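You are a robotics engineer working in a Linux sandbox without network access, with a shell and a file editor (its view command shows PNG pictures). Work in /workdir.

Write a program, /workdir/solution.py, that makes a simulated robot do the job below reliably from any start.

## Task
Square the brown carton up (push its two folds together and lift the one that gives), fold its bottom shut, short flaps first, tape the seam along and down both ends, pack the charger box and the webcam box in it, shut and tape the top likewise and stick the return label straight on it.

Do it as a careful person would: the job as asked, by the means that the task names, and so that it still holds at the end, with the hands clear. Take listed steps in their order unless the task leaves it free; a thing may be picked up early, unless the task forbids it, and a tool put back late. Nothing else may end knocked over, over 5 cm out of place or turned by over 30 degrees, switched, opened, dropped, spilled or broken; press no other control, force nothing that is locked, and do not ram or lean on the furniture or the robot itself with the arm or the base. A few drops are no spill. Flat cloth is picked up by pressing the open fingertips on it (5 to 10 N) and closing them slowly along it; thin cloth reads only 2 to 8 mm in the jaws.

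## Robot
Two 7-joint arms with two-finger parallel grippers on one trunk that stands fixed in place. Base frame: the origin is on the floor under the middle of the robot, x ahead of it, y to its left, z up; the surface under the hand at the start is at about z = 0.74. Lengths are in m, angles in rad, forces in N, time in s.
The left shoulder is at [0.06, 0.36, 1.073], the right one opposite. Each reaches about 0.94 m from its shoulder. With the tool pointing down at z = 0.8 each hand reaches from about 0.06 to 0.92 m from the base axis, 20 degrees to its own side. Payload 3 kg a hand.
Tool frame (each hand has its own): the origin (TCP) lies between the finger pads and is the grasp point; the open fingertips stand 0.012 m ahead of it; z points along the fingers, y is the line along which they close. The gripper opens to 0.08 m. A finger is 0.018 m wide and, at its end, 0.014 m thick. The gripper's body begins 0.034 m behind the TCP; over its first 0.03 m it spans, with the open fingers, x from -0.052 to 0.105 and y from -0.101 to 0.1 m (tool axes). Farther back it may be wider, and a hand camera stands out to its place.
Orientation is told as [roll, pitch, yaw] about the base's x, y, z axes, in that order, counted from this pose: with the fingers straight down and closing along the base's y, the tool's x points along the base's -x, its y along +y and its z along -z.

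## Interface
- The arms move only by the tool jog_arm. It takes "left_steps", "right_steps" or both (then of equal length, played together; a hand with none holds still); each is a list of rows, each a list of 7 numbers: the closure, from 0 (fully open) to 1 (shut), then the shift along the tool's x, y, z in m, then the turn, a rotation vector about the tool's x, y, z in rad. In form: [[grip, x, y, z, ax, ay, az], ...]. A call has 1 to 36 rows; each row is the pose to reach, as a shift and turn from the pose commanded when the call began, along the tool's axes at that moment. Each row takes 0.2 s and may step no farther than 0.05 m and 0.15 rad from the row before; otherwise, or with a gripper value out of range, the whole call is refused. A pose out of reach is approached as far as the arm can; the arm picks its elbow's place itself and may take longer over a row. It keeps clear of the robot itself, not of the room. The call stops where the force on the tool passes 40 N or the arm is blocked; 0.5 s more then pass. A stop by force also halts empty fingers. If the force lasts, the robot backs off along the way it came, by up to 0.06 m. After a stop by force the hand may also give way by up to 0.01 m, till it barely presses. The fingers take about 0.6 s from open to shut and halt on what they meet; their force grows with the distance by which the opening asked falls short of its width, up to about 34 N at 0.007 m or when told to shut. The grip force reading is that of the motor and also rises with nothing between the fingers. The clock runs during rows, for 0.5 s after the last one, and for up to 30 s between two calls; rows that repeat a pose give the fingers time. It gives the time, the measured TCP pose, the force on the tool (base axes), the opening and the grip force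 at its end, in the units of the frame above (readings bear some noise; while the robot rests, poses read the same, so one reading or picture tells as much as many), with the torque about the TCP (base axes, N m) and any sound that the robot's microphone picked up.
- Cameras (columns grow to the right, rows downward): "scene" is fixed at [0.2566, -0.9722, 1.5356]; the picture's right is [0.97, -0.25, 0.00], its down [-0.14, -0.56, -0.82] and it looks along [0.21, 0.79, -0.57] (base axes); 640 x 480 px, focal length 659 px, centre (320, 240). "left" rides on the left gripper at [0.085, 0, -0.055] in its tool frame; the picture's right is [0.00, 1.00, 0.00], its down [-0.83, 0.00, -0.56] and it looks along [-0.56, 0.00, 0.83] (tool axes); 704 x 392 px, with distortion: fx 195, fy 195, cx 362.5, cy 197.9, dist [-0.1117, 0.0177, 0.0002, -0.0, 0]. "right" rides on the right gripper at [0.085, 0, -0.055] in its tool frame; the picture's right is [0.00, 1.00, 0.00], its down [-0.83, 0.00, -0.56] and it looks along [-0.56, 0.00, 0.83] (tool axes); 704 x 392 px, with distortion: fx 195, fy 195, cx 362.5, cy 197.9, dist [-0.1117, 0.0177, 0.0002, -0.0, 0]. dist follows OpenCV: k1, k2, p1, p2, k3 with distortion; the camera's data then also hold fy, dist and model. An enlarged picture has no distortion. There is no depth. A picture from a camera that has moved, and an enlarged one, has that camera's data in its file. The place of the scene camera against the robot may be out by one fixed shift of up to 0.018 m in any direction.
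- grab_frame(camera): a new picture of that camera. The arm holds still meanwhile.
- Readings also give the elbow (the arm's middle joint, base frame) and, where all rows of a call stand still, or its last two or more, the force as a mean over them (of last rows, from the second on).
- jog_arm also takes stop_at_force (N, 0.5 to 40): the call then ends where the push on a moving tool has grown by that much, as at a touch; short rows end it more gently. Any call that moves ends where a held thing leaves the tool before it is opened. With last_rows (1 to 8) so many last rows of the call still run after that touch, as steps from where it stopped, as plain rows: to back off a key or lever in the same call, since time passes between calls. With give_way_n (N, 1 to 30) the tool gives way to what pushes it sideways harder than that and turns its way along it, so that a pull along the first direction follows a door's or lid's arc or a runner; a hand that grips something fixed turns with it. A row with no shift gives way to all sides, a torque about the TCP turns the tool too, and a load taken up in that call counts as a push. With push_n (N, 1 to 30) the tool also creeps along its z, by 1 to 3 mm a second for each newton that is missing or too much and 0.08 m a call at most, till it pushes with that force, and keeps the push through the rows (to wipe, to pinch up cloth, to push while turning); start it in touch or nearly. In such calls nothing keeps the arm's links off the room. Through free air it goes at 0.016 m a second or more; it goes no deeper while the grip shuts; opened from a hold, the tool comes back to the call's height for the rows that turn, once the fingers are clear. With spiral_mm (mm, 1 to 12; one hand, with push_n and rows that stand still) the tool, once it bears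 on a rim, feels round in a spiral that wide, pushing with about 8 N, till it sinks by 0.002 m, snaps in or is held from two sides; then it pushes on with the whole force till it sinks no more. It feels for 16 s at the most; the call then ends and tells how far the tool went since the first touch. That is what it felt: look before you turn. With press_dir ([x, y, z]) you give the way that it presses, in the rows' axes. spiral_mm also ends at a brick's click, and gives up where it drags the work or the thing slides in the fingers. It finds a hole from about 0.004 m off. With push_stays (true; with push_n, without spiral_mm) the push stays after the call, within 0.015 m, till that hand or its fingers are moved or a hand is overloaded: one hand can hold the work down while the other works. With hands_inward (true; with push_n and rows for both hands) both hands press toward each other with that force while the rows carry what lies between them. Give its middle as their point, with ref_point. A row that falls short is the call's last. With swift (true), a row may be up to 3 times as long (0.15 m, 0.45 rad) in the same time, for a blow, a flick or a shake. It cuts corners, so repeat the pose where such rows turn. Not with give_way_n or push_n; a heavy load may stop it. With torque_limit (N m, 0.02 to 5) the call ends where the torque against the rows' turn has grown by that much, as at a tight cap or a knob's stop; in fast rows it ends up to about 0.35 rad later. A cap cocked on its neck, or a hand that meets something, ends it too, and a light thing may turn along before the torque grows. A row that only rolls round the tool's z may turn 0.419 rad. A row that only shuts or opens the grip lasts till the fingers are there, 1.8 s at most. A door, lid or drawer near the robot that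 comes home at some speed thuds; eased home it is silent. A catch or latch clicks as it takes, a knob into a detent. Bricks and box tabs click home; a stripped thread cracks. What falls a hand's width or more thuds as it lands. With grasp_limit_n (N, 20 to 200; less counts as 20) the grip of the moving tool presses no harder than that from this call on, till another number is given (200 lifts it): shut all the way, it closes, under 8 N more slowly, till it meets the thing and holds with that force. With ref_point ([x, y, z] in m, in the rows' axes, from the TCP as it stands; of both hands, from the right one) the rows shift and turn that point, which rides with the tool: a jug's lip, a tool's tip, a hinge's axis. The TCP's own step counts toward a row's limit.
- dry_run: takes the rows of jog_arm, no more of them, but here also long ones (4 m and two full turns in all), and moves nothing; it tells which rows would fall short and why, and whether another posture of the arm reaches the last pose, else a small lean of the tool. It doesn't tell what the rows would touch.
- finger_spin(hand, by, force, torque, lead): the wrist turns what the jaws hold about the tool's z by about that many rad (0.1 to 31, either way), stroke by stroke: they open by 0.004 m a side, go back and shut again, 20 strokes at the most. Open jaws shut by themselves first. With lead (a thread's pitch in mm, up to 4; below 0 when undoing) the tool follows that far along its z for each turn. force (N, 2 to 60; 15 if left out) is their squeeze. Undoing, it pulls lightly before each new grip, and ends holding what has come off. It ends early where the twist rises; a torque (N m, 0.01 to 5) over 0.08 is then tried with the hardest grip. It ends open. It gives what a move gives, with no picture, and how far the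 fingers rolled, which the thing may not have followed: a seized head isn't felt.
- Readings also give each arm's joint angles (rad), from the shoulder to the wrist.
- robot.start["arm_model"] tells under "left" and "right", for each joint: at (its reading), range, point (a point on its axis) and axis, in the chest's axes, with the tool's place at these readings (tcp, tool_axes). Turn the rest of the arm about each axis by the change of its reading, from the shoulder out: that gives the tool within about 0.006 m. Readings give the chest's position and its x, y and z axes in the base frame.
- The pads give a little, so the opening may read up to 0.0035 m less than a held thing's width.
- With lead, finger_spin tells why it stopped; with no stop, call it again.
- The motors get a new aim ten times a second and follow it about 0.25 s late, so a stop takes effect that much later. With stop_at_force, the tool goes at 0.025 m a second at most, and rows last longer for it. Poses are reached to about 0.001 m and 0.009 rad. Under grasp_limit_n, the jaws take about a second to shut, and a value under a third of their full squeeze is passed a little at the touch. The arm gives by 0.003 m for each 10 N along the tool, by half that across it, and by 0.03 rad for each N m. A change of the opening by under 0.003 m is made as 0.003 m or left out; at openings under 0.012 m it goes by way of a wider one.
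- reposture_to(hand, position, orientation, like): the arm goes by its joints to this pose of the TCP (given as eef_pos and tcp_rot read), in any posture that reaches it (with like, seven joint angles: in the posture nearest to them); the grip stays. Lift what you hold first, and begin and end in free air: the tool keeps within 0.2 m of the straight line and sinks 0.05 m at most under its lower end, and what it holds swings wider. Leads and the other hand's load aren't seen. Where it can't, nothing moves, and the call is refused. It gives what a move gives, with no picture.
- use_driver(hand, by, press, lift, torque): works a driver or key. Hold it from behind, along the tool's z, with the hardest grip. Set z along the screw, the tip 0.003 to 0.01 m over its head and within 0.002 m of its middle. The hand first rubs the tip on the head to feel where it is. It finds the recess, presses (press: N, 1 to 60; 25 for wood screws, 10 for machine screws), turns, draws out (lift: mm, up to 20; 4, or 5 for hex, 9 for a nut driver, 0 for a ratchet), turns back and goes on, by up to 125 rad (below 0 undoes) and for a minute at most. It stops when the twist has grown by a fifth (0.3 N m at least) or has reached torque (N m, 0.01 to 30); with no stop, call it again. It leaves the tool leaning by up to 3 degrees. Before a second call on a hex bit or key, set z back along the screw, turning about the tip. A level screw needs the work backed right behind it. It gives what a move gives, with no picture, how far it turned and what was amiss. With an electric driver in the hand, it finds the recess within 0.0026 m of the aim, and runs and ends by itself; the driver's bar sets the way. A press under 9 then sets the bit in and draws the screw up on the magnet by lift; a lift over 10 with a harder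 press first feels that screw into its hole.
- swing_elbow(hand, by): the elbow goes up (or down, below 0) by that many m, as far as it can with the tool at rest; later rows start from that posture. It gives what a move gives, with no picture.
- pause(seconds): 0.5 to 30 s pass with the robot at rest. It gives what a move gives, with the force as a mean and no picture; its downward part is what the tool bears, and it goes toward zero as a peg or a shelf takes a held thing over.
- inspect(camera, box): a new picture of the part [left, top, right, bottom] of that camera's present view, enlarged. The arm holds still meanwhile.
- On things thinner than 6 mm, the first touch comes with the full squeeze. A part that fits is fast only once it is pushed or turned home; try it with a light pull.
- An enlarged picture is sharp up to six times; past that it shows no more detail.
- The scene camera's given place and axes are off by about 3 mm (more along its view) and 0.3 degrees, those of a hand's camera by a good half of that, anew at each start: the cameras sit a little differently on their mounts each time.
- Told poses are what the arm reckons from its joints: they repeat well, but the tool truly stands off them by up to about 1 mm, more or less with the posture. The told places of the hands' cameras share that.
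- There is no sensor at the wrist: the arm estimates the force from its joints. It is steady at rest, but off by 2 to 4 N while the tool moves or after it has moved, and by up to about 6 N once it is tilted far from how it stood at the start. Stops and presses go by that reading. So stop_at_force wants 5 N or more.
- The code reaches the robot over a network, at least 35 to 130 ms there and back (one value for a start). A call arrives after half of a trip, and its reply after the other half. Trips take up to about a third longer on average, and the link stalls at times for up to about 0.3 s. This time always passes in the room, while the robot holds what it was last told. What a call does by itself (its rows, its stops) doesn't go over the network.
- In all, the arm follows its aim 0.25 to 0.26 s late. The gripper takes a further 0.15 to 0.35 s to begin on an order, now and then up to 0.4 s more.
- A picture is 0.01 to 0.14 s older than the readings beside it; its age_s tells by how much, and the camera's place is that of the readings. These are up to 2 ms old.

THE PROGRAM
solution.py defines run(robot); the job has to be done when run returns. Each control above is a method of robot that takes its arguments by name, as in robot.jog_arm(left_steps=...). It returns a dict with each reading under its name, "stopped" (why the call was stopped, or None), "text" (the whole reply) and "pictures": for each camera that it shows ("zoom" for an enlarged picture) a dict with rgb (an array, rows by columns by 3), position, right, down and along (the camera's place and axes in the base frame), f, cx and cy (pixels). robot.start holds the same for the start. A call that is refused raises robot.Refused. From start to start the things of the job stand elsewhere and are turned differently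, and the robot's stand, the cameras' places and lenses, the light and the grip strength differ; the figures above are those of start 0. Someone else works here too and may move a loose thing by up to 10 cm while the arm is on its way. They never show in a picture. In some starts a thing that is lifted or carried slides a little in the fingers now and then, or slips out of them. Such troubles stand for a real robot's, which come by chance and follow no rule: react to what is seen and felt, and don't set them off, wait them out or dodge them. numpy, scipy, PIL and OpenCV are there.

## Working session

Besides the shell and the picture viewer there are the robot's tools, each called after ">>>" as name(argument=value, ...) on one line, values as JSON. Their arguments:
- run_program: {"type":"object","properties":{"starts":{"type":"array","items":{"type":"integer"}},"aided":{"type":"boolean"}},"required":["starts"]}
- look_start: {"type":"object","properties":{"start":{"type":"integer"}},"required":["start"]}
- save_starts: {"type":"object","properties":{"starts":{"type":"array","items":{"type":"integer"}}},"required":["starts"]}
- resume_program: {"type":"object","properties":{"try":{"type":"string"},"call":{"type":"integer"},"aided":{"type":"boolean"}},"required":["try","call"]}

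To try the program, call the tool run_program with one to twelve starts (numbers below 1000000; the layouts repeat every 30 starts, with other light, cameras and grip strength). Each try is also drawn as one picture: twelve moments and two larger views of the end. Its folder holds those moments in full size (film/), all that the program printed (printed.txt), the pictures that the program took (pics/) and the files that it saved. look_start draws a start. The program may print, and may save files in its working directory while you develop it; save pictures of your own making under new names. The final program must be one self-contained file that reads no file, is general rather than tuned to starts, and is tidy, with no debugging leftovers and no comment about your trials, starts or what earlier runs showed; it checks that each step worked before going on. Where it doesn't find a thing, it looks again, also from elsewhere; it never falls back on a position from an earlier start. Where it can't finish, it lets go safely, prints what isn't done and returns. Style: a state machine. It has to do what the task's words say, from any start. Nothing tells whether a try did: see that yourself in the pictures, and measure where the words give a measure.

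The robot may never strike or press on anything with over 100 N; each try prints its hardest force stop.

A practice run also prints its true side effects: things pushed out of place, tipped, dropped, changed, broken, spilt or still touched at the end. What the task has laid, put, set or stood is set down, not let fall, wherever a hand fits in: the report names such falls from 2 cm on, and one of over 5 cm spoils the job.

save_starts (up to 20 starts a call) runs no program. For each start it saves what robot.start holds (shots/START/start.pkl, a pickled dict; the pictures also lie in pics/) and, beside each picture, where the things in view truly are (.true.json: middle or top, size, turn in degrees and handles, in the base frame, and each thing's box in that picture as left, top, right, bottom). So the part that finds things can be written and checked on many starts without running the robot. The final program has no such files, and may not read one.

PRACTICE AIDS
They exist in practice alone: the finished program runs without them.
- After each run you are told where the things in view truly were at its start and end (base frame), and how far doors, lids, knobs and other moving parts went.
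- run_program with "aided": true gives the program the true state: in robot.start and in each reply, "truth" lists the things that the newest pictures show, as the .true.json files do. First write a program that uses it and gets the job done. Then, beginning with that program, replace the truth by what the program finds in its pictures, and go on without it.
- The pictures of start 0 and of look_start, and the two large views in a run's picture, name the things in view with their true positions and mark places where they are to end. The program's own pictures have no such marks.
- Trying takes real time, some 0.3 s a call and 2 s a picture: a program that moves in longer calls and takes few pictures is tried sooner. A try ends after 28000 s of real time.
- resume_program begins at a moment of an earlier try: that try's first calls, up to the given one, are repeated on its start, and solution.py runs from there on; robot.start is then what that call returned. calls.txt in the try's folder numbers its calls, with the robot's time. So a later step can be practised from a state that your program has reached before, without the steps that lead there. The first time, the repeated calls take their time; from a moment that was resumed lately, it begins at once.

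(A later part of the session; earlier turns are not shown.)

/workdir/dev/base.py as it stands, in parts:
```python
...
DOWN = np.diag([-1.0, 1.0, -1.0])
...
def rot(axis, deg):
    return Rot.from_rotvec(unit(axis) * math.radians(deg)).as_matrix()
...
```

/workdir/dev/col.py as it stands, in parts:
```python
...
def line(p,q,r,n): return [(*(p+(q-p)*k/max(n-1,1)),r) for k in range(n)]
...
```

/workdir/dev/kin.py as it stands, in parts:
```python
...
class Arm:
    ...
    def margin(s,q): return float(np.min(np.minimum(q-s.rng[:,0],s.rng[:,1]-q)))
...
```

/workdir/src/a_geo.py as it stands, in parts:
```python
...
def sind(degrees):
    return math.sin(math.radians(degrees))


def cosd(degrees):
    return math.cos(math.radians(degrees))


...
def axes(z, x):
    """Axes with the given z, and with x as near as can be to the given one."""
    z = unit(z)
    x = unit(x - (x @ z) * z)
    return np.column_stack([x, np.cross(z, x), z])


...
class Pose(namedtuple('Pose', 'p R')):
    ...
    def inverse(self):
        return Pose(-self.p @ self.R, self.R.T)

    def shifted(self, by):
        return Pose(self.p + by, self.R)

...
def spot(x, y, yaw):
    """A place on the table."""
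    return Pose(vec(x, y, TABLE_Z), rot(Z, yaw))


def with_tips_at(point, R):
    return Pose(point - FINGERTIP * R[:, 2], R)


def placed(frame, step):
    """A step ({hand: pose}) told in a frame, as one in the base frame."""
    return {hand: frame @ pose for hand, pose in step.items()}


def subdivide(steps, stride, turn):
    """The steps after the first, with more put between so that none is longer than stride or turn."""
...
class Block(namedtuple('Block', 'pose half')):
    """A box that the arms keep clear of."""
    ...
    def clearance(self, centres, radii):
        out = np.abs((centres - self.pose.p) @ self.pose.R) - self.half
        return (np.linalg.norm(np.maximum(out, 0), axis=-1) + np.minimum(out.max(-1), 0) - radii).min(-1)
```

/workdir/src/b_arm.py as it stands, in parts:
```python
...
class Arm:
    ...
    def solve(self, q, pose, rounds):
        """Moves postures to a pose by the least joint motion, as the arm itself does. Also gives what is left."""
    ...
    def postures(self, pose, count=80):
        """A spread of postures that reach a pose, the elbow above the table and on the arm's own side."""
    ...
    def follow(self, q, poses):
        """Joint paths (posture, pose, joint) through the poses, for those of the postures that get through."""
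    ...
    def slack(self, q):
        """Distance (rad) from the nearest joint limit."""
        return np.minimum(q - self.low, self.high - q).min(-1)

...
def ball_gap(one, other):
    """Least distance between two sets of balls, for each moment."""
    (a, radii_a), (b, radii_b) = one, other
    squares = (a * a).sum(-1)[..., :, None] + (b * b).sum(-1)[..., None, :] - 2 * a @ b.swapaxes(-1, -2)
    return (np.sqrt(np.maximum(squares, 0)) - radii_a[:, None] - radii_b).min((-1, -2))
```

View /workdir/tmp/m.png

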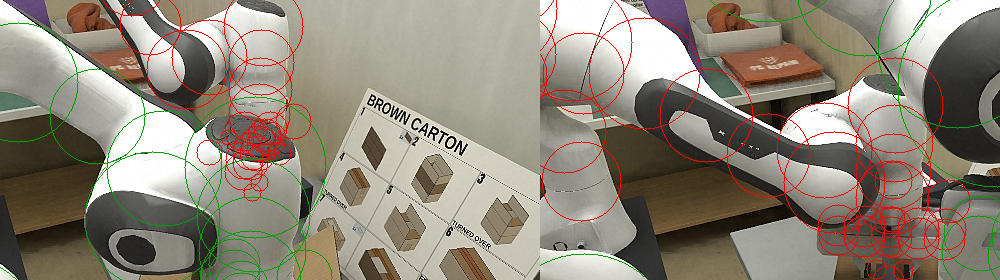

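View /workdir/tmp/a.png

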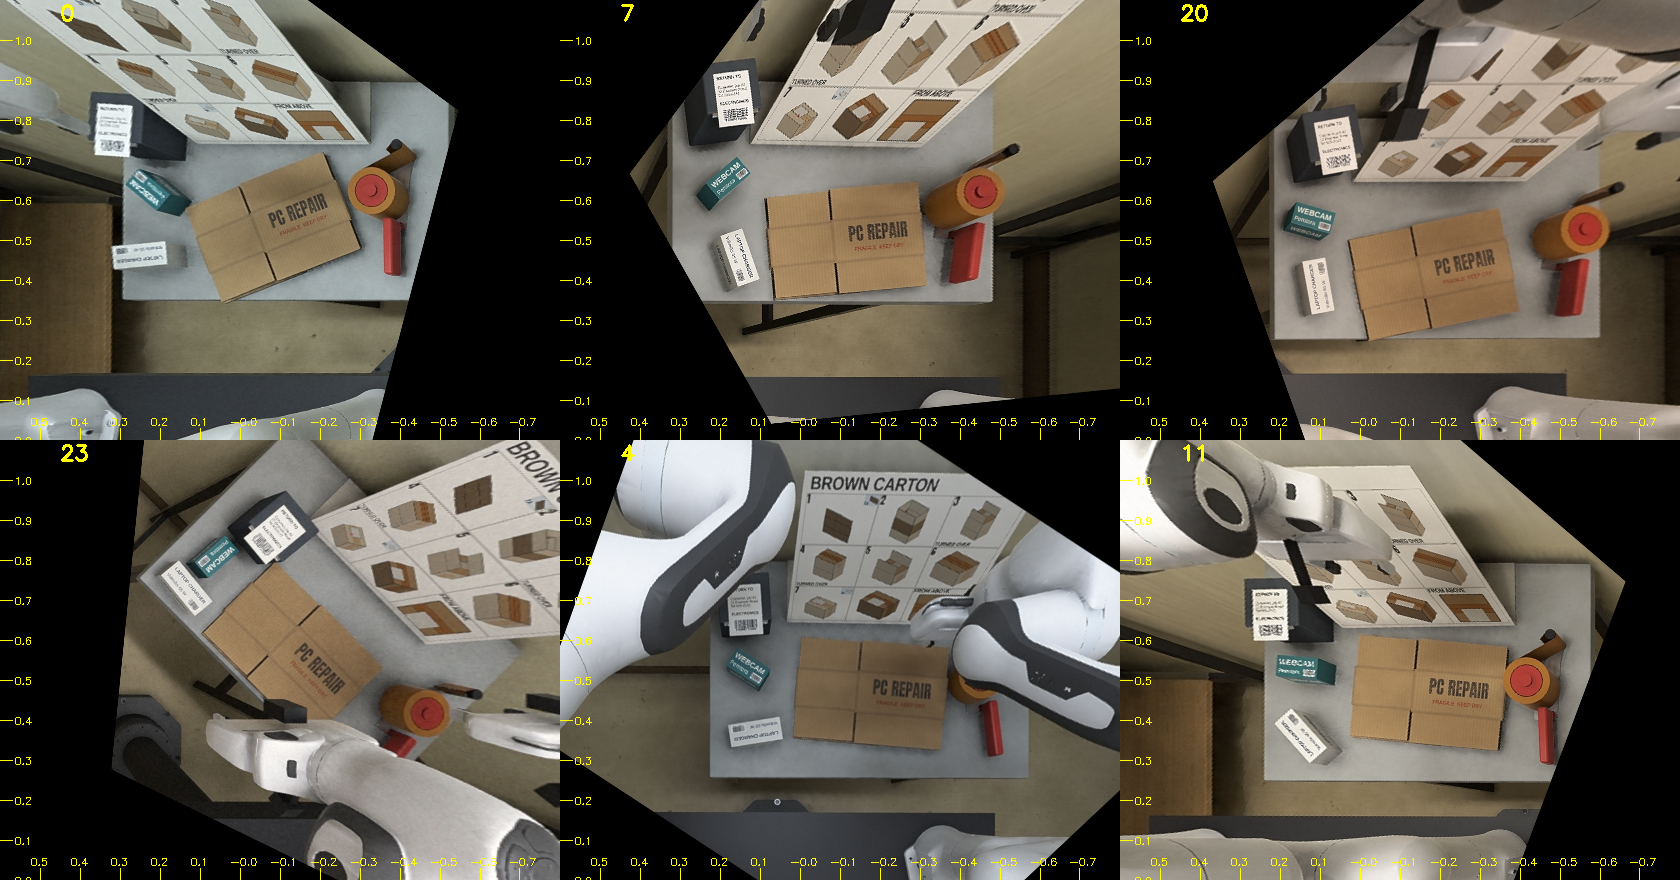

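```bash
cd /workdir/src
cat > c_plan.py <<'EOF'

# ---------------------------------------------------------------- planning

Plan = namedtuple('Plan', 'merit postures why')
STAND = Block.on(spot(0, 0, 0), (-0.3, -0.55, -0.3), (0.17, 0.55, 0))


class Planner:
    """Rates hand paths by how far they keep the arms from joint limits, obstacles and each other.

    A merit of 0 means touching; it nears 1 as all margins grow.
    """

    def __init__(self, start):
        self.arms = {hand: Arm(hand, start) for hand in HANDS}
        self.tool_balls = dict.fromkeys(HANDS, HAND_BALLS)

    def balls(self, hand, q):
        return self.arms[hand].balls(q, self.tool_balls[hand])

    def margins(self, hand, paths, blocks):
        """Margins along each joint path, by kind, each in units of what counts as comfortable."""
        centres, radii = self.balls(hand, paths)
        margins = {'joint limit': self.arms[hand].slack(paths) / 0.3,
                   'table': (centres[..., 7:16, 2] - radii[7:16] - TABLE_Z).min(-1) / 0.05,
                   'own arm': ball_gap((centres[..., :6, :], radii[:6]), (centres[..., 13:, :], radii[13:])) / 0.04}
        for name, block in blocks.items():
            margins[name] = block.clearance(centres[..., 7:, :], radii[7:]) / 0.04
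        return {name: margin.min(-1) for name, margin in margins.items()}

    def rate(self, steps, blocks, postures):
        """The best start postures for the steps. Arms that take no part stay in the given postures."""
        fine = steps[:1] + subdivide(steps, 0.04, 0.17)
        choices = []
        for hand, arm in self.arms.items():
            if hand not in steps[0]:
                choices.append([(1.0, 0.0, postures[hand], self.balls(hand, postures[hand]), '')])
                continue
            paths = arm.follow(arm.postures(fine[0][hand]), [step[hand] for step in fine])
            if not len(paths):
                return Plan(-1.0, None, f'{hand} reach')
            margins = self.margins(hand, paths, blocks)
            merits = np.tanh(np.min(list(margins.values()), 0))
            costs = 0.03 * np.abs(paths[..., [2, 4]]).mean((1, 2)) + 0.01 * np.abs(paths[:, 0] - postures[hand]).max(1)
            choices.append([(merits[i], costs[i], paths[i, 0], self.balls(hand, paths[i]),
                             hand + ' ' + min(margins, key=lambda name: margins[name][i]))
                            for i in np.argsort(costs - merits)[:6]])
        plans = []
        for left in choices[0]:
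            for right in choices[1]:
                apart = math.tanh(ball_gap(left[3], right[3]).min() / 0.03)
                merit, why = min((left[0], left[4]), (right[0], right[4]), (apart, 'other arm'))
                merit = min(merit, 0.8 * merit + 0.1 * (left[0] + right[0])) - merit * (left[1] + right[1])
                plans.append(Plan(merit, {'left': left[2], 'right': right[2]}, why))
        return max(plans, key=lambda plan: plan.merit)

EOF
cat > d_moves.py <<'EOF'

# ---------------------------------------------------------------- hand poses

def both(make):
    """A step for both hands from a function of the side (left 1, right -1)."""
    return {hand: make(side) for hand, side in HANDS.items()}


def raised(step, by):
    return {hand: pose.shifted(by * Z) for hand, pose in step.items()}


def leaning(toward, degrees):
    """Tool axes with the camera on the given side, the fingers pointing down and that far toward it."""
    return axes(sind(degrees) * toward - cosd(degrees) * Z, toward)


def on_folds(angle, tilt=0.0, slide=0.0, gap=0.0):
    """Fingertips on the two folds of the flat carton, as its walls open to an angle.

    The lower long wall may tilt up, and its crease on the table may slide toward the right hand.
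    """
    crease = vec(0, (WIDTH - LENGTH) / 2 - slide, BOARD)
    rise = angle - tilt
    ease = 0.004 * np.clip((angle - 6) / 20, 0, 1) + BOARD * sind(min(angle, 90))
    sink = 0.005 * min(angle / 4, 1) - BOARD * (1 - cosd(rise))
    left, right = rot(X, -max(0, rise - 50)), rot(X, max(0, tilt - 18))
    out, up = 0.009 + gap + ease, 0.014 - BOARD
    return {'left': Pose(crease + LENGTH * vec(0, cosd(tilt), sind(tilt)) + left @ vec(0, out, up), left @ leaning(Y, 0)),
            'right': Pose(crease + WIDTH * vec(0, -cosd(rise), sind(rise)) + right @ vec(0, -out, up) - sink * Z,
                          right @ leaning(Y, 0))}


def clamp(height, roll, tilt, gap, forward=0.0):
    """Fingertips against both end walls. Roll turns them about the carton's length, tilt about their own line."""
    def pose(side):
        R = axes(-side * Y, cosd(roll) * Z + sind(roll) * X) @ rot(Y, -tilt)
        return with_tips_at(vec(forward, side * (END + gap + 0.008 * abs(sind(tilt))), height), R)
    return both(pose)


def astride_ends(inside, height, camera):
    """Open hands astride the end walls, the inner fingertip that far inside; the camera looks from `camera` x."""
    def pose(side):
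        R = rot(X, -5 * side) @ rot(Z, 15 * side * camera) @ leaning(camera * X, 0)
        return with_tips_at(vec(0, side * (LENGTH / 2 - inside), height) - 0.047 * side * camera * R[:, 1], R)
    return both(pose)


def beside_sides(out, height, lean, near, face):
    """Shut hands leaning in over the long sides, hand `near` nearer the robot.

    The point (out, height) is the fingertips' inner edge for face 1, their outer edge for face -1.
    """
    def pose(side):
        way = X * (-1 if side == HANDS[near] else 1)
        R = leaning(way, -lean)
        return with_tips_at(out * way + height * Z + 0.008 * face * R[:, 0], R)
    return both(pose)


def on_short_flaps(height):
    """Jaws round the two upright short flaps."""
    return both(lambda side: Pose(vec(-0.04, side * (END - BOARD / 2), height), DOWN))


def on_seam(along, height):
    """Fingertips astride the seam."""
    return with_tips_at(vec(0, along, height), leaning(-Y, 0))


# The tape gun's frame: origin in the middle of the handle, x toward the nose, z up as it lies on its side
GUN_HEIGHT = 0.029
ROLLER = vec(0.233, -0.034, 0)
GUN_GRIP = Pose(vec(0.04, 0, 0), leaning(-X, -15))
GUN_BALLS = np.array([(u, 0, 0, 0.018) for u in (-0.05, 0.05)] + [(0.21, -0.025, 0, 0.03)]
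                     + [(0.125 + 0.036 * cosd(t), 0.017 + 0.036 * sind(t), 0, 0.033) for t in range(0, 360, 60)])


def rolling(along, height, lean):
    """The hand that holds the gun, its roller on the seam's plane and its handle leaning the way it goes (-y)."""
    nose = sind(lean) * Y - cosd(lean) * Z
    R = axes(X, nose)
    return Pose(vec(0, along, height) - R @ ROLLER, R) @ GUN_GRIP

EOF
cd ../dev; cat > p1.py <<'EOF'
import pickle,time,sys
exec(''.join(open(f'/workdir/src/{n}.py').read() for n in ('a_geo','b_arm','c_plan','d_moves')))
np.set_printoptions(precision=2,suppress=True,linewidth=160)
st=pickle.load(open('/workdir/shots/16/start.pkl','rb')); PL=Planner(st)
PARK={h:PL.arms[h].solve(vec(0,-0.6,0,2.4,0,1.2,0)[None],Pose(vec(0.36,s*0.5,1.15),DOWN),20)[0][0] for h,s in HANDS.items()}
def room(T):
    L=T@Pose(vec(0.185,0,0),np.eye(3))
    return dict(wall=Block.on(T,(0.28,-2,-1),(1,2,2)),leaflet=Block(Pose(L@vec(-0.002,0,0.1415),L.R@rot(Y,27.6)),vec(0.006,0.21,0.16)))
def gunballs():
    b=GUN_BALLS.copy(); b[:,:3]=GUN_GRIP.inverse()@b[:,:3]; return np.vstack([HAND_BALLS,b])
HB,HT=0.177,0.1055
def m_shorts(H,cam): return [astride_ends(i,H+z,cam) for i,z in ((-0.035,0.13),(-0.035,0.055),(0.03,0.045),(0.028,-0.028))]
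def m_longs(H,near,out): return [beside_sides(o,H+z,30,near,1) for o,z in ((out,0.12),(out,0.05),(0.08,0.058),(0.035,0.003))]
def m_spread(H,near): return [beside_sides(o,H+z,22,near,-1) for o,z in ((0.062,0.12),(0.062,0.06),(0.115,0.045),(0.132,0.0))]
def m_tape(H):
    w=((0.15,0.08,-5),(0.14,-0.045,-10),(0.12,-0.045,-10),(0.12,0.01,-10),(0.06,0.011,-10),(0,0.01,10),(-0.08,0.008,35),(-0.116,0.006,50),(-0.116,-0.045,50),(-0.116,-0.045,42),(-0.16,-0.045,42))
    return [{'right':rolling(s,H+z,b)} for s,z,b in w]
def m_tape2(H):
    w=((0.15,0.08,-5),(0.14,-0.045,-10),(0.12,-0.045,-10),(0.12,0.01,-10),(0.09,0.011,-10))
    return [{'right':rolling(s,H+z,b),'left':on_seam(-0.02,H)} for s,z,b in w]
def m_flip(r0,dr,d0,d1,h0):
    o=[clamp(h0+0.12,r0,d0,0.03),clamp(h0,r0,d0,0.02),clamp(h0,r0,d0,0)]
    for k in range(0,7):
        u=k/6; d=(d0 if u<0.5 else -d1)*cosd(180*u); o.append(clamp(0.16,r0+dr*u,d,0))
    h1=0.1805-h0
    return o+[clamp(h1,r0+dr,d1,0),clamp(h1,r0+dr,d1,0.02),clamp(h1+0.15,r0+dr,d1,0.04)]
def m_turn(r0,dl):
    o=[clamp(0.25,r0,dl*cosd(r0),0.03),clamp(0.108,r0,dl*cosd(r0),0.02)]
    o+=[clamp(0.15,r0+k*30,dl*cosd(r0+k*30),0) for k in range(4)]
    return o+[clamp(0.1265,r0+90,dl*cosd(r0+90),0),clamp(0.25,r0+90,dl*cosd(r0+90),0.04)]
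def best(S,B,opts,gun=False):
    PL.tool_balls['right']=gunballs() if gun else HAND_BALLS
    r=[(PL.rate([placed(S,s) for s in st],B,PARK),k) for k,st in opts.items()]
    return max(r,key=lambda t:t[0].merit)
def fmt(r): return f"{r[0].merit:5.2f}{'' if r[0].merit>0.55 else ''.join(w[0] for w in r[0].why.split()):2s}{r[1]!s:2s}"
if __name__=='__main__':
  print('                 shortsB  shortsT  longsB   longsT   spread   tapeB    tapeT    holdB    holdT    flip     turn')
  for Lx,Ly in ((0.71,-0.23),(0.71,-0.13),(0.76,-0.23),(0.81,-0.10)):
    T=spot(Lx-0.185,Ly,0); B=room(T)
    for yaw in (-40,-25,-10,5,20):
        t=time.time()
        ext=END*abs(sind(yaw))+SIDE*cosd(yaw); S=spot(Lx-0.46+max(ext-0.005,0.11),Ly+0.02,yaw)
        o=[best(S,B,{'n':m_shorts(H-0.0035,-1),'f':m_shorts(H-0.0035,1)}) for H in (HB,HT)]
        o+=[best(S,B,{n[0]:m_longs(H,n,out) for n in HANDS}) for H,out in ((HB,0.105),(HT,0.15))]
        o+=[best(S,B,{n[0]:m_spread(HT,n) for n in HANDS})]
        o+=[best(S,B,{'':m(H+BOARD)},True) for m in (m_tape,m_tape2) for H in (HB,HT)]
        o+=[best(S,B,{'a':m_flip(15,-180,40,-46,0.105),'b':m_flip(-15,180,40,-46,0.105),'c':m_flip(-165,180,-40,45,0.13),'d':m_flip(165,-180,-40,45,0.13)})]
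        o+=[best(S,B,{'a':m_turn(-120,40),'b':m_turn(-45,45),'c':m_turn(-20,45),'d':m_turn(-70,45)})]
        print(f'{S.p[0]:.2f} {S.p[1]:.2f} {yaw:4d}',''.join(map(fmt,o)),f'{time.time()-t:.1f}s')
EOF
export OMP_NUM_THREADS=1; python p1.py
```

```text
                 shortsB  shortsT  longsB   longsT   spread   tapeB    tapeT    holdB    holdT    flip     turn
0.38 -0.21  -40 -1.00rrn -1.00rrn  0.87  l  0.83  l  0.86  l  0.70     0.32rl   0.67     0.30rl  -1.00rra -1.00rra  1.0s
0.36 -0.21  -25 -1.00rrn -1.00rrn  0.89  l  0.85  l  0.86  l  0.90     0.72     0.46oa   0.68    -1.00rra -1.00rra  1.1s
0.36 -0.21  -10  0.28rjln  0.23rjln  0.86  l  0.52oal  0.82  l  0.97     0.93     0.52oa   0.56     0.00rjla -1.00rra  1.2s
0.36 -0.21    5  0.55rjln  0.49rjln  0.25oal -0.58oal  0.35oal  0.96     0.89    -0.19oa  -0.04oa   0.32ljla  0.40rjlc  1.1s
0.36 -0.21   20  0.73  n  0.72  n -0.64oal -0.89oal -0.39oal  0.67    -0.00rl  -0.71oa  -0.74oa  -1.00lra  0.37ljlc  1.0s
0.38 -0.11  -40 -1.00rrn -1.00rrn  0.77  l  0.60  l  0.81  l  0.58     0.31rl   0.67     0.30rl  -1.00rra -1.00rra  1.0s
0.36 -0.11  -25  0.00rjln -1.00rrn  0.81  l  0.74  l  0.82  l  0.89     0.71     0.70     0.67    -1.00rra -1.00rra  1.0s
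0.36 -0.11  -10  0.41rjln  0.23rjln  0.87  l  0.83  l  0.84  l  0.96     0.92     0.13oa   0.57    -1.00rra -1.00rra  1.1s
0.36 -0.11    5  0.65  n  0.60  n  0.89  l  0.83  l  0.73  l  0.96     0.89    -0.18oa  -0.67oa   0.37rjla  0.23rjlc  1.2s
0.36 -0.11   20  0.73  n  0.70  n  0.80  l  0.00oal  0.49oal  0.67    -0.00rl  -0.75oa  -0.22oa  -1.00lra -1.00lra  0.9s
0.43 -0.21  -40  0.06rjln -1.00rrn  0.92  l  0.88  l  0.86  l  0.70     0.32rl   0.66     0.30rl  -1.00rra -1.00rra  1.0s
0.41 -0.21  -25  0.36rjln -0.28roan  0.91  l  0.87  l  0.86  l  0.90     0.71    -0.07oa   0.61    -1.00rra -1.00rra  1.1s
0.41 -0.21  -10  0.61  n  0.58  n  0.85  l  0.84  l  0.73  l  0.97     0.93    -0.04oa   0.56     0.38rjla  0.24rjlc  1.3s
0.41 -0.21    5  0.77  n  0.77  n  0.68  l -0.37oal  0.50oal  0.96     0.89    -0.00oa  -0.08oa   0.60  a  0.66  c  1.2s
0.41 -0.21   20  0.85  n  0.85  n -0.30oal -0.86oal  0.10rjlr  0.67    -0.00rl  -0.22oa  -0.50oa  -1.00lra  0.48ljlc  0.9s
0.48 -0.08  -40  0.57  n  0.49rjln  0.83  l  0.72  l  0.85  l  0.69     0.31rl   0.67     0.30rl  -1.00rra -1.00rra  1.1s
0.46 -0.08  -25  0.69  n  0.61  n  0.84  l  0.76  l  0.86  l -1.00rr   0.71    -1.00rr  -0.05oa   0.16rjla  0.36rjlc  1.2s
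0.46 -0.08  -10  0.82  n  0.79  n  0.87  l  0.83  l  0.84  l -1.00rr  -1.00rr  -1.00rr  -1.00rr   0.64  a  0.53rjla  1.4s
0.46 -0.08    5  0.90  n  0.88  n  0.90  l  0.83  l  0.79  l -1.00rr  -1.00rr  -1.00rr  -1.00rr   0.82  a  0.75  a  1.3s
0.46 -0.08   20  0.87  n  0.84  n  0.85  l  0.84  l  0.68  l -1.00rr  -1.00rr  -1.00rr  -1.00rr   0.33ljla  0.60  c  1.1s
```

```bash
cd /workdir; ls; ls src dev runs | head -120; wc src/* dev/*.py
```

```text
dev
pics
runs
shots
solution.py
src
start0
tmp
dev:
base.py
col.py
e1.py
e10.py
e11.py
e12.py
e13.py
e14.py
e2.py
e3.py
e3b.py
e4.py
e5.py
e6.py
e7.py
e8.py
e9.py
fl.py
fp.py
k1.py
k10.py
k11.py
k2.py
k3.py
k4.py
k5.py
k6.py
k7.py
k8.py
k9.py
kin.py
lay.py
mont.py
p1.py
pk.py
sq.py
sq2.py
tp.py
v1.py

runs:
003_start16
004_start16
005_start16
006_start16
007_start16
008_start16
009_start16
010_start16
011_start16
012_start16
013_start16
014_start16
015_start16
016_start16
017_start16
018_start16
019_start16
020_start16
021_start16
022_start16
023_start16
024_start16
025_start16
026_start16
027_start16
028_start16
029_start16
030_start16
031_start16
032_start16
033_start16
034_start16
035_start16
036_start16
037_start16

src:
a_geo.py
b_arm.py
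c_plan.py
d_moves.py
  123   513  3761 src/a_geo.py
  110   827  6141 src/b_arm.py
   56   317  2919 src/c_plan.py
   85   574  3642 src/d_moves.py
  110   879  6196 dev/base.py
   35   109  2285 dev/col.py
   11    20   550 dev/e1.py
   35    87  2529 dev/e10.py
   16    33   889 dev/e11.py
   18    41  1072 dev/e12.py
   21    51  1196 dev/e13.py
   20    65  1435 dev/e14.py
   28    66  1402 dev/e2.py
   32   111  1848 dev/e3.py
   18    84  1201 dev/e3b.py
    6     9   169 dev/e4.py
    6    11   251 dev/e5.py
   12    20   426 dev/e6.py
   17    40  1222 dev/e7.py
    9    17   468 dev/e8.py
   29    58  1526 dev/e9.py
   50   152  2968 dev/fl.py
   21    70  1524 dev/fp.py
   21    80  1215 dev/k1.py
   11    30   904 dev/k10.py
   10    31   561 dev/k11.py
   20    52   828 dev/k2.py
   20    67  1104 dev/k3.py
   24    93  1255 dev/k4.py
   11    33   619 dev/k5.py
   16    57   874 dev/k6.py
   16    74  1093 dev/k7.py
   17    67   882 dev/k8.py
   17    59  1042 dev/k9.py
  112   335  6045 dev/kin.py
   20    85  1048 dev/lay.py
   15    59   718 dev/mont.py
   49   187  3525 dev/p1.py
   35    94  2049 dev/pk.py
   67   200  3937 dev/sq.py
   59   164  3387 dev/sq2.py
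   20    60  1104 dev/tp.py
   24    67  1745 dev/v1.py
 1452  6048 79555 total
```

```bash
cd /workdir; cat src/a_geo.py src/b_arm.py
```

```text
"""Erect, pack, tape and label a carton with two arms.

The job is a state machine (class Job). Each state looks at the things it needs, plans postures that
keep the arms clear of the room and of each other, acts, and checks the outcome before it hands on.

Places on the table are frames with x pointing away from the robot, y to the left and z up from the
table top. The carton's length runs along the y of its frame.
"""
import math
from collections import namedtuple

import cv2
import numpy as np
from scipy.optimize import minimize
from scipy.spatial.transform import Rotation

X, Y, Z = np.eye(3)
DOWN = np.diag([-1.0, 1.0, -1.0])
HANDS = {'left': 1, 'right': -1}
TABLE_Z = 0.74
FINGERTIP = 0.012

# Carton, between the creases
BOARD = 0.0035
LENGTH, WIDTH, FLAP = 0.22, 0.15, 0.076
LONG_WALL, SHORT_WALL = 0.101, 0.094
END, SIDE = LENGTH / 2 + BOARD, WIDTH / 2 + BOARD


# ---------------------------------------------------------------- geometry

def vec(*values):
    return np.array(values, float)


def unit(v):
    return v / np.linalg.norm(v)


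def sind(degrees):
    return math.sin(math.radians(degrees))


def cosd(degrees):
    return math.cos(math.radians(degrees))


def rot(axis, degrees):
    return Rotation.from_rotvec(axis * math.radians(degrees)).as_matrix()


def axes(z, x):
    """Axes with the given z, and with x as near as can be to the given one."""
    z = unit(z)
    x = unit(x - (x @ z) * z)
    return np.column_stack([x, np.cross(z, x), z])


def wrap(degrees, period=360):
    return (degrees + period / 2) % period - period / 2


class Pose(namedtuple('Pose', 'p R')):
    def __matmul__(self, other):
        if isinstance(other, Pose):
            return Pose(self.p + self.R @ other.p, self.R @ other.R)
        return other @ self.R.T + self.p

    def inverse(self):
        return Pose(-self.p @ self.R, self.R.T)

    def shifted(self, by):
        return Pose(self.p + by, self.R)

    def gap_to(self, other):
        """Distance and angle (rad) to another pose."""
        return np.linalg.norm(other.p - self.p), Rotation.from_matrix(self.R.T @ other.R).magnitude()

    def toward(self, other, share):
        turn = Rotation.from_matrix(self.R.T @ other.R).as_rotvec()
        return Pose(self.p + share * (other.p - self.p), self.R @ Rotation.from_rotvec(share * turn).as_matrix())

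    @property
    def yaw(self):
        return math.degrees(math.atan2(self.R[1, 0], self.R[0, 0]))


def spot(x, y, yaw):
    """A place on the table."""
    return Pose(vec(x, y, TABLE_Z), rot(Z, yaw))


def with_tips_at(point, R):
    return Pose(point - FINGERTIP * R[:, 2], R)


def placed(frame, step):
    """A step ({hand: pose}) told in a frame, as one in the base frame."""
    return {hand: frame @ pose for hand, pose in step.items()}


def subdivide(steps, stride, turn):
    """The steps after the first, with more put between so that none is longer than stride or turn."""
    fine = []
    for old, new in zip(steps, steps[1:]):
        gaps = [old[hand].gap_to(new[hand]) for hand in new]
        count = max(1, *(math.ceil(max(far / stride, angle / turn) - 1e-6) for far, angle in gaps))
        fine += [{hand: old[hand].toward(new[hand], k / count) for hand in new} for k in range(1, count + 1)]
    return fine


class Block(namedtuple('Block', 'pose half')):
    """A box that the arms keep clear of."""

    @classmethod
    def on(cls, place, low, high):
        low, high = vec(*low), vec(*high)
        return cls(Pose(place @ ((low + high) / 2), place.R), (high - low) / 2)

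    def clearance(self, centres, radii):
        out = np.abs((centres - self.pose.p) @ self.pose.R) - self.half
        return (np.linalg.norm(np.maximum(out, 0), axis=-1) + np.minimum(out.max(-1), 0) - radii).min(-1)


# ---------------------------------------------------------------- arms

# Balls (x, y, z, radius) that cover the hand and the last links, in the tool frame
HAND_BALLS = np.array(
    [(0, y, z, 0.03) for y in (-0.075, -0.038, 0, 0.038, 0.075) for z in (-0.064, -0.082)]
    + [(0, y, -0.004, 0.016) for y in (-0.02, 0.02)]
    + [(-0.036, 0, -0.07, 0.02), (-0.055, 0, -0.125, 0.028), (0.085, 0, -0.055, 0.022), (0.05, 0, -0.085, 0.014),
       (0, -0.075, -0.128, 0.03)]
    + [(0, 0, z, 0.05) for z in (-0.13, -0.17, -0.21)] + [(0, 0, -0.26, 0.058)])


class Arm:
    """Kinematics of one arm. Joint angles come in arrays of any number of postures."""

    def __init__(self, hand, start):
        model, chest = start['arm_model'][hand], vec(*start['chest position'])
        left, _, right = np.linalg.svd(np.transpose(model['tool_axes']))
        self.hand = hand
        self.at = vec(*model['at'])
        self.low, self.high = np.transpose(model['range'])
        self.points = chest + model['point']
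        self.axes = np.array([unit(vec(*axis)) for axis in model['axis']])
        self.tool = Pose(chest + model['tcp'], left @ right)
        self.skew = np.array([np.cross(axis, -np.eye(3)) for axis in self.axes])
        self.plate_side = -HANDS[hand] * np.sign(self.axes[5] @ Y)

    def forward(self, q):
        """Tool position and axes, and a point and the axis of each joint."""
        shape = q.shape[:-1]
        R, shift = np.broadcast_to(np.eye(3), shape + (3, 3)), np.zeros(shape + (3,))
        points, directions = np.empty(shape + (7, 3)), np.empty(shape + (7, 3))
        for i, skew in enumerate(self.skew):
            points[..., i, :], directions[..., i, :] = R @ self.points[i] + shift, R @ self.axes[i]
            angle = (q[..., i] - self.at[i])[..., None, None]
            R = R @ (np.eye(3) + np.sin(angle) * skew + (1 - np.cos(angle)) * (skew @ skew))
            shift = points[..., i, :] - R @ self.points[i]
        return R @ self.tool.p + shift, R @ self.tool.R, points, directions

    def pose(self, q):
        return Pose(*self.forward(q)[:2])

    def solve(self, q, pose, rounds):
        """Moves postures to a pose by the least joint motion, as the arm itself does. Also gives what is left."""
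        for _ in range(rounds):
            p, R, points, directions = self.forward(q)
            turn = pose.R @ R.swapaxes(1, 2)
            turn = np.stack([turn[:, i, j] - turn[:, j, i] for i, j in ((2, 1), (0, 2), (1, 0))], 1) / 2
            error = np.hstack([pose.p - p, 0.3 * turn])
            jacobian = np.concatenate([np.cross(directions, p[:, None] - points), 0.3 * directions], 2)
            weights = np.linalg.solve(jacobian.swapaxes(1, 2) @ jacobian + 1e-5 * np.eye(6), error[..., None])
            change = (jacobian @ weights)[..., 0]
            change /= np.maximum(1, np.abs(change).max(1, keepdims=True) / 0.5)
            q = np.clip(q + change, self.low, self.high)
        return q, np.linalg.norm(error, axis=1) + np.linalg.norm(R - pose.R, axis=(1, 2)) / 50

    def postures(self, pose, count=80):
        """A spread of postures that reach a pose, the elbow above the table and on the arm's own side."""
        seeds = np.random.default_rng(0).uniform([-1.5, -1, -1.3, 1, -2, 0.3, self.low[6]],
                                                 [1.5, 1, 1.3, 2.7, 2, 2.5, self.high[6]], (count, 7))
        q, miss = self.solve(seeds, pose, 25)
        elbow = self.forward(q)[2][:, 3]
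        q = q[(miss < 1e-3) & (self.slack(q) > 0.03) & (elbow[:, 2] > 0.95) & (elbow[:, 1] * HANDS[self.hand] > 0)]
        distinct = []
        for posture in q:
            if all(np.abs(posture - other).max() > 0.15 for other in distinct):
                distinct.append(posture)
        return np.array(distinct).reshape(-1, 7)

    def follow(self, q, poses):
        """Joint paths (posture, pose, joint) through the poses, for those of the postures that get through."""
        paths = q[:, None][:, :0]
        for pose in poses:
            if len(q):
                new, miss = self.solve(q, pose, 3)
                through = (miss < 2e-3) & (np.abs(new - q).max(1) < 0.6)
                q = new[through]
                paths = np.concatenate([paths[through], q[:, None]], 1)
        return paths

    def slack(self, q):
        """Distance (rad) from the nearest joint limit."""
        return np.minimum(q - self.low, self.high - q).min(-1)

    def balls(self, q, tool_balls=HAND_BALLS):
        """Centres and radii of balls that cover the arm; those of the hand come last."""
        p, R, points, directions = self.forward(q)
        shoulder, elbow, wrist = (points[..., i, :] for i in (0, 3, 4))
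        upper, hinge, fore, plate = (directions[..., i, :] for i in (2, 3, 4, 5))
        upper = upper * np.sign((upper * (elbow - shoulder)).sum(-1, keepdims=True))
        fore = fore * np.sign((fore * (wrist - elbow)).sum(-1, keepdims=True))
        plate = plate * self.plate_side
        links = ([(shoulder - d * Z, 0.075) for d in (0.1, 0.2)]
                 + [(shoulder + d * directions[..., 1, :], 0.068) for d in (-0.06, 0.06)]
                 + [(shoulder + d * upper, 0.063) for d in (0.1, 0.17, 0.25)]
                 + [(elbow + d * hinge, 0.064) for d in (-0.055, 0.055)]
                 + [(wrist - d * fore, 0.06) for d in (0.36, 0.29, 0.22)]
                 + [(wrist - 0.15 * fore + 0.04 * plate, 0.05), (wrist - 0.08 * fore + 0.075 * plate, 0.045),
                    (wrist + 0.075 * plate, 0.058), (wrist - 0.005 * plate, 0.06)])
        hand = p[..., None, :] + tool_balls[:, :3] @ R.swapaxes(-1, -2)
        centres = np.concatenate([np.stack([centre for centre, _ in links], -2), hand], -2)
        return centres, np.concatenate([[radius for _, radius in links], tool_balls[:, 3]])


def ball_gap(one, other):
    """Least distance between two sets of balls, for each moment."""
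    (a, radii_a), (b, radii_b) = one, other
    squares = (a * a).sum(-1)[..., :, None] + (b * b).sum(-1)[..., None, :] - 2 * a @ b.swapaxes(-1, -2)
    return (np.sqrt(np.maximum(squares, 0)) - radii_a[:, None] - radii_b).min((-1, -2))
```

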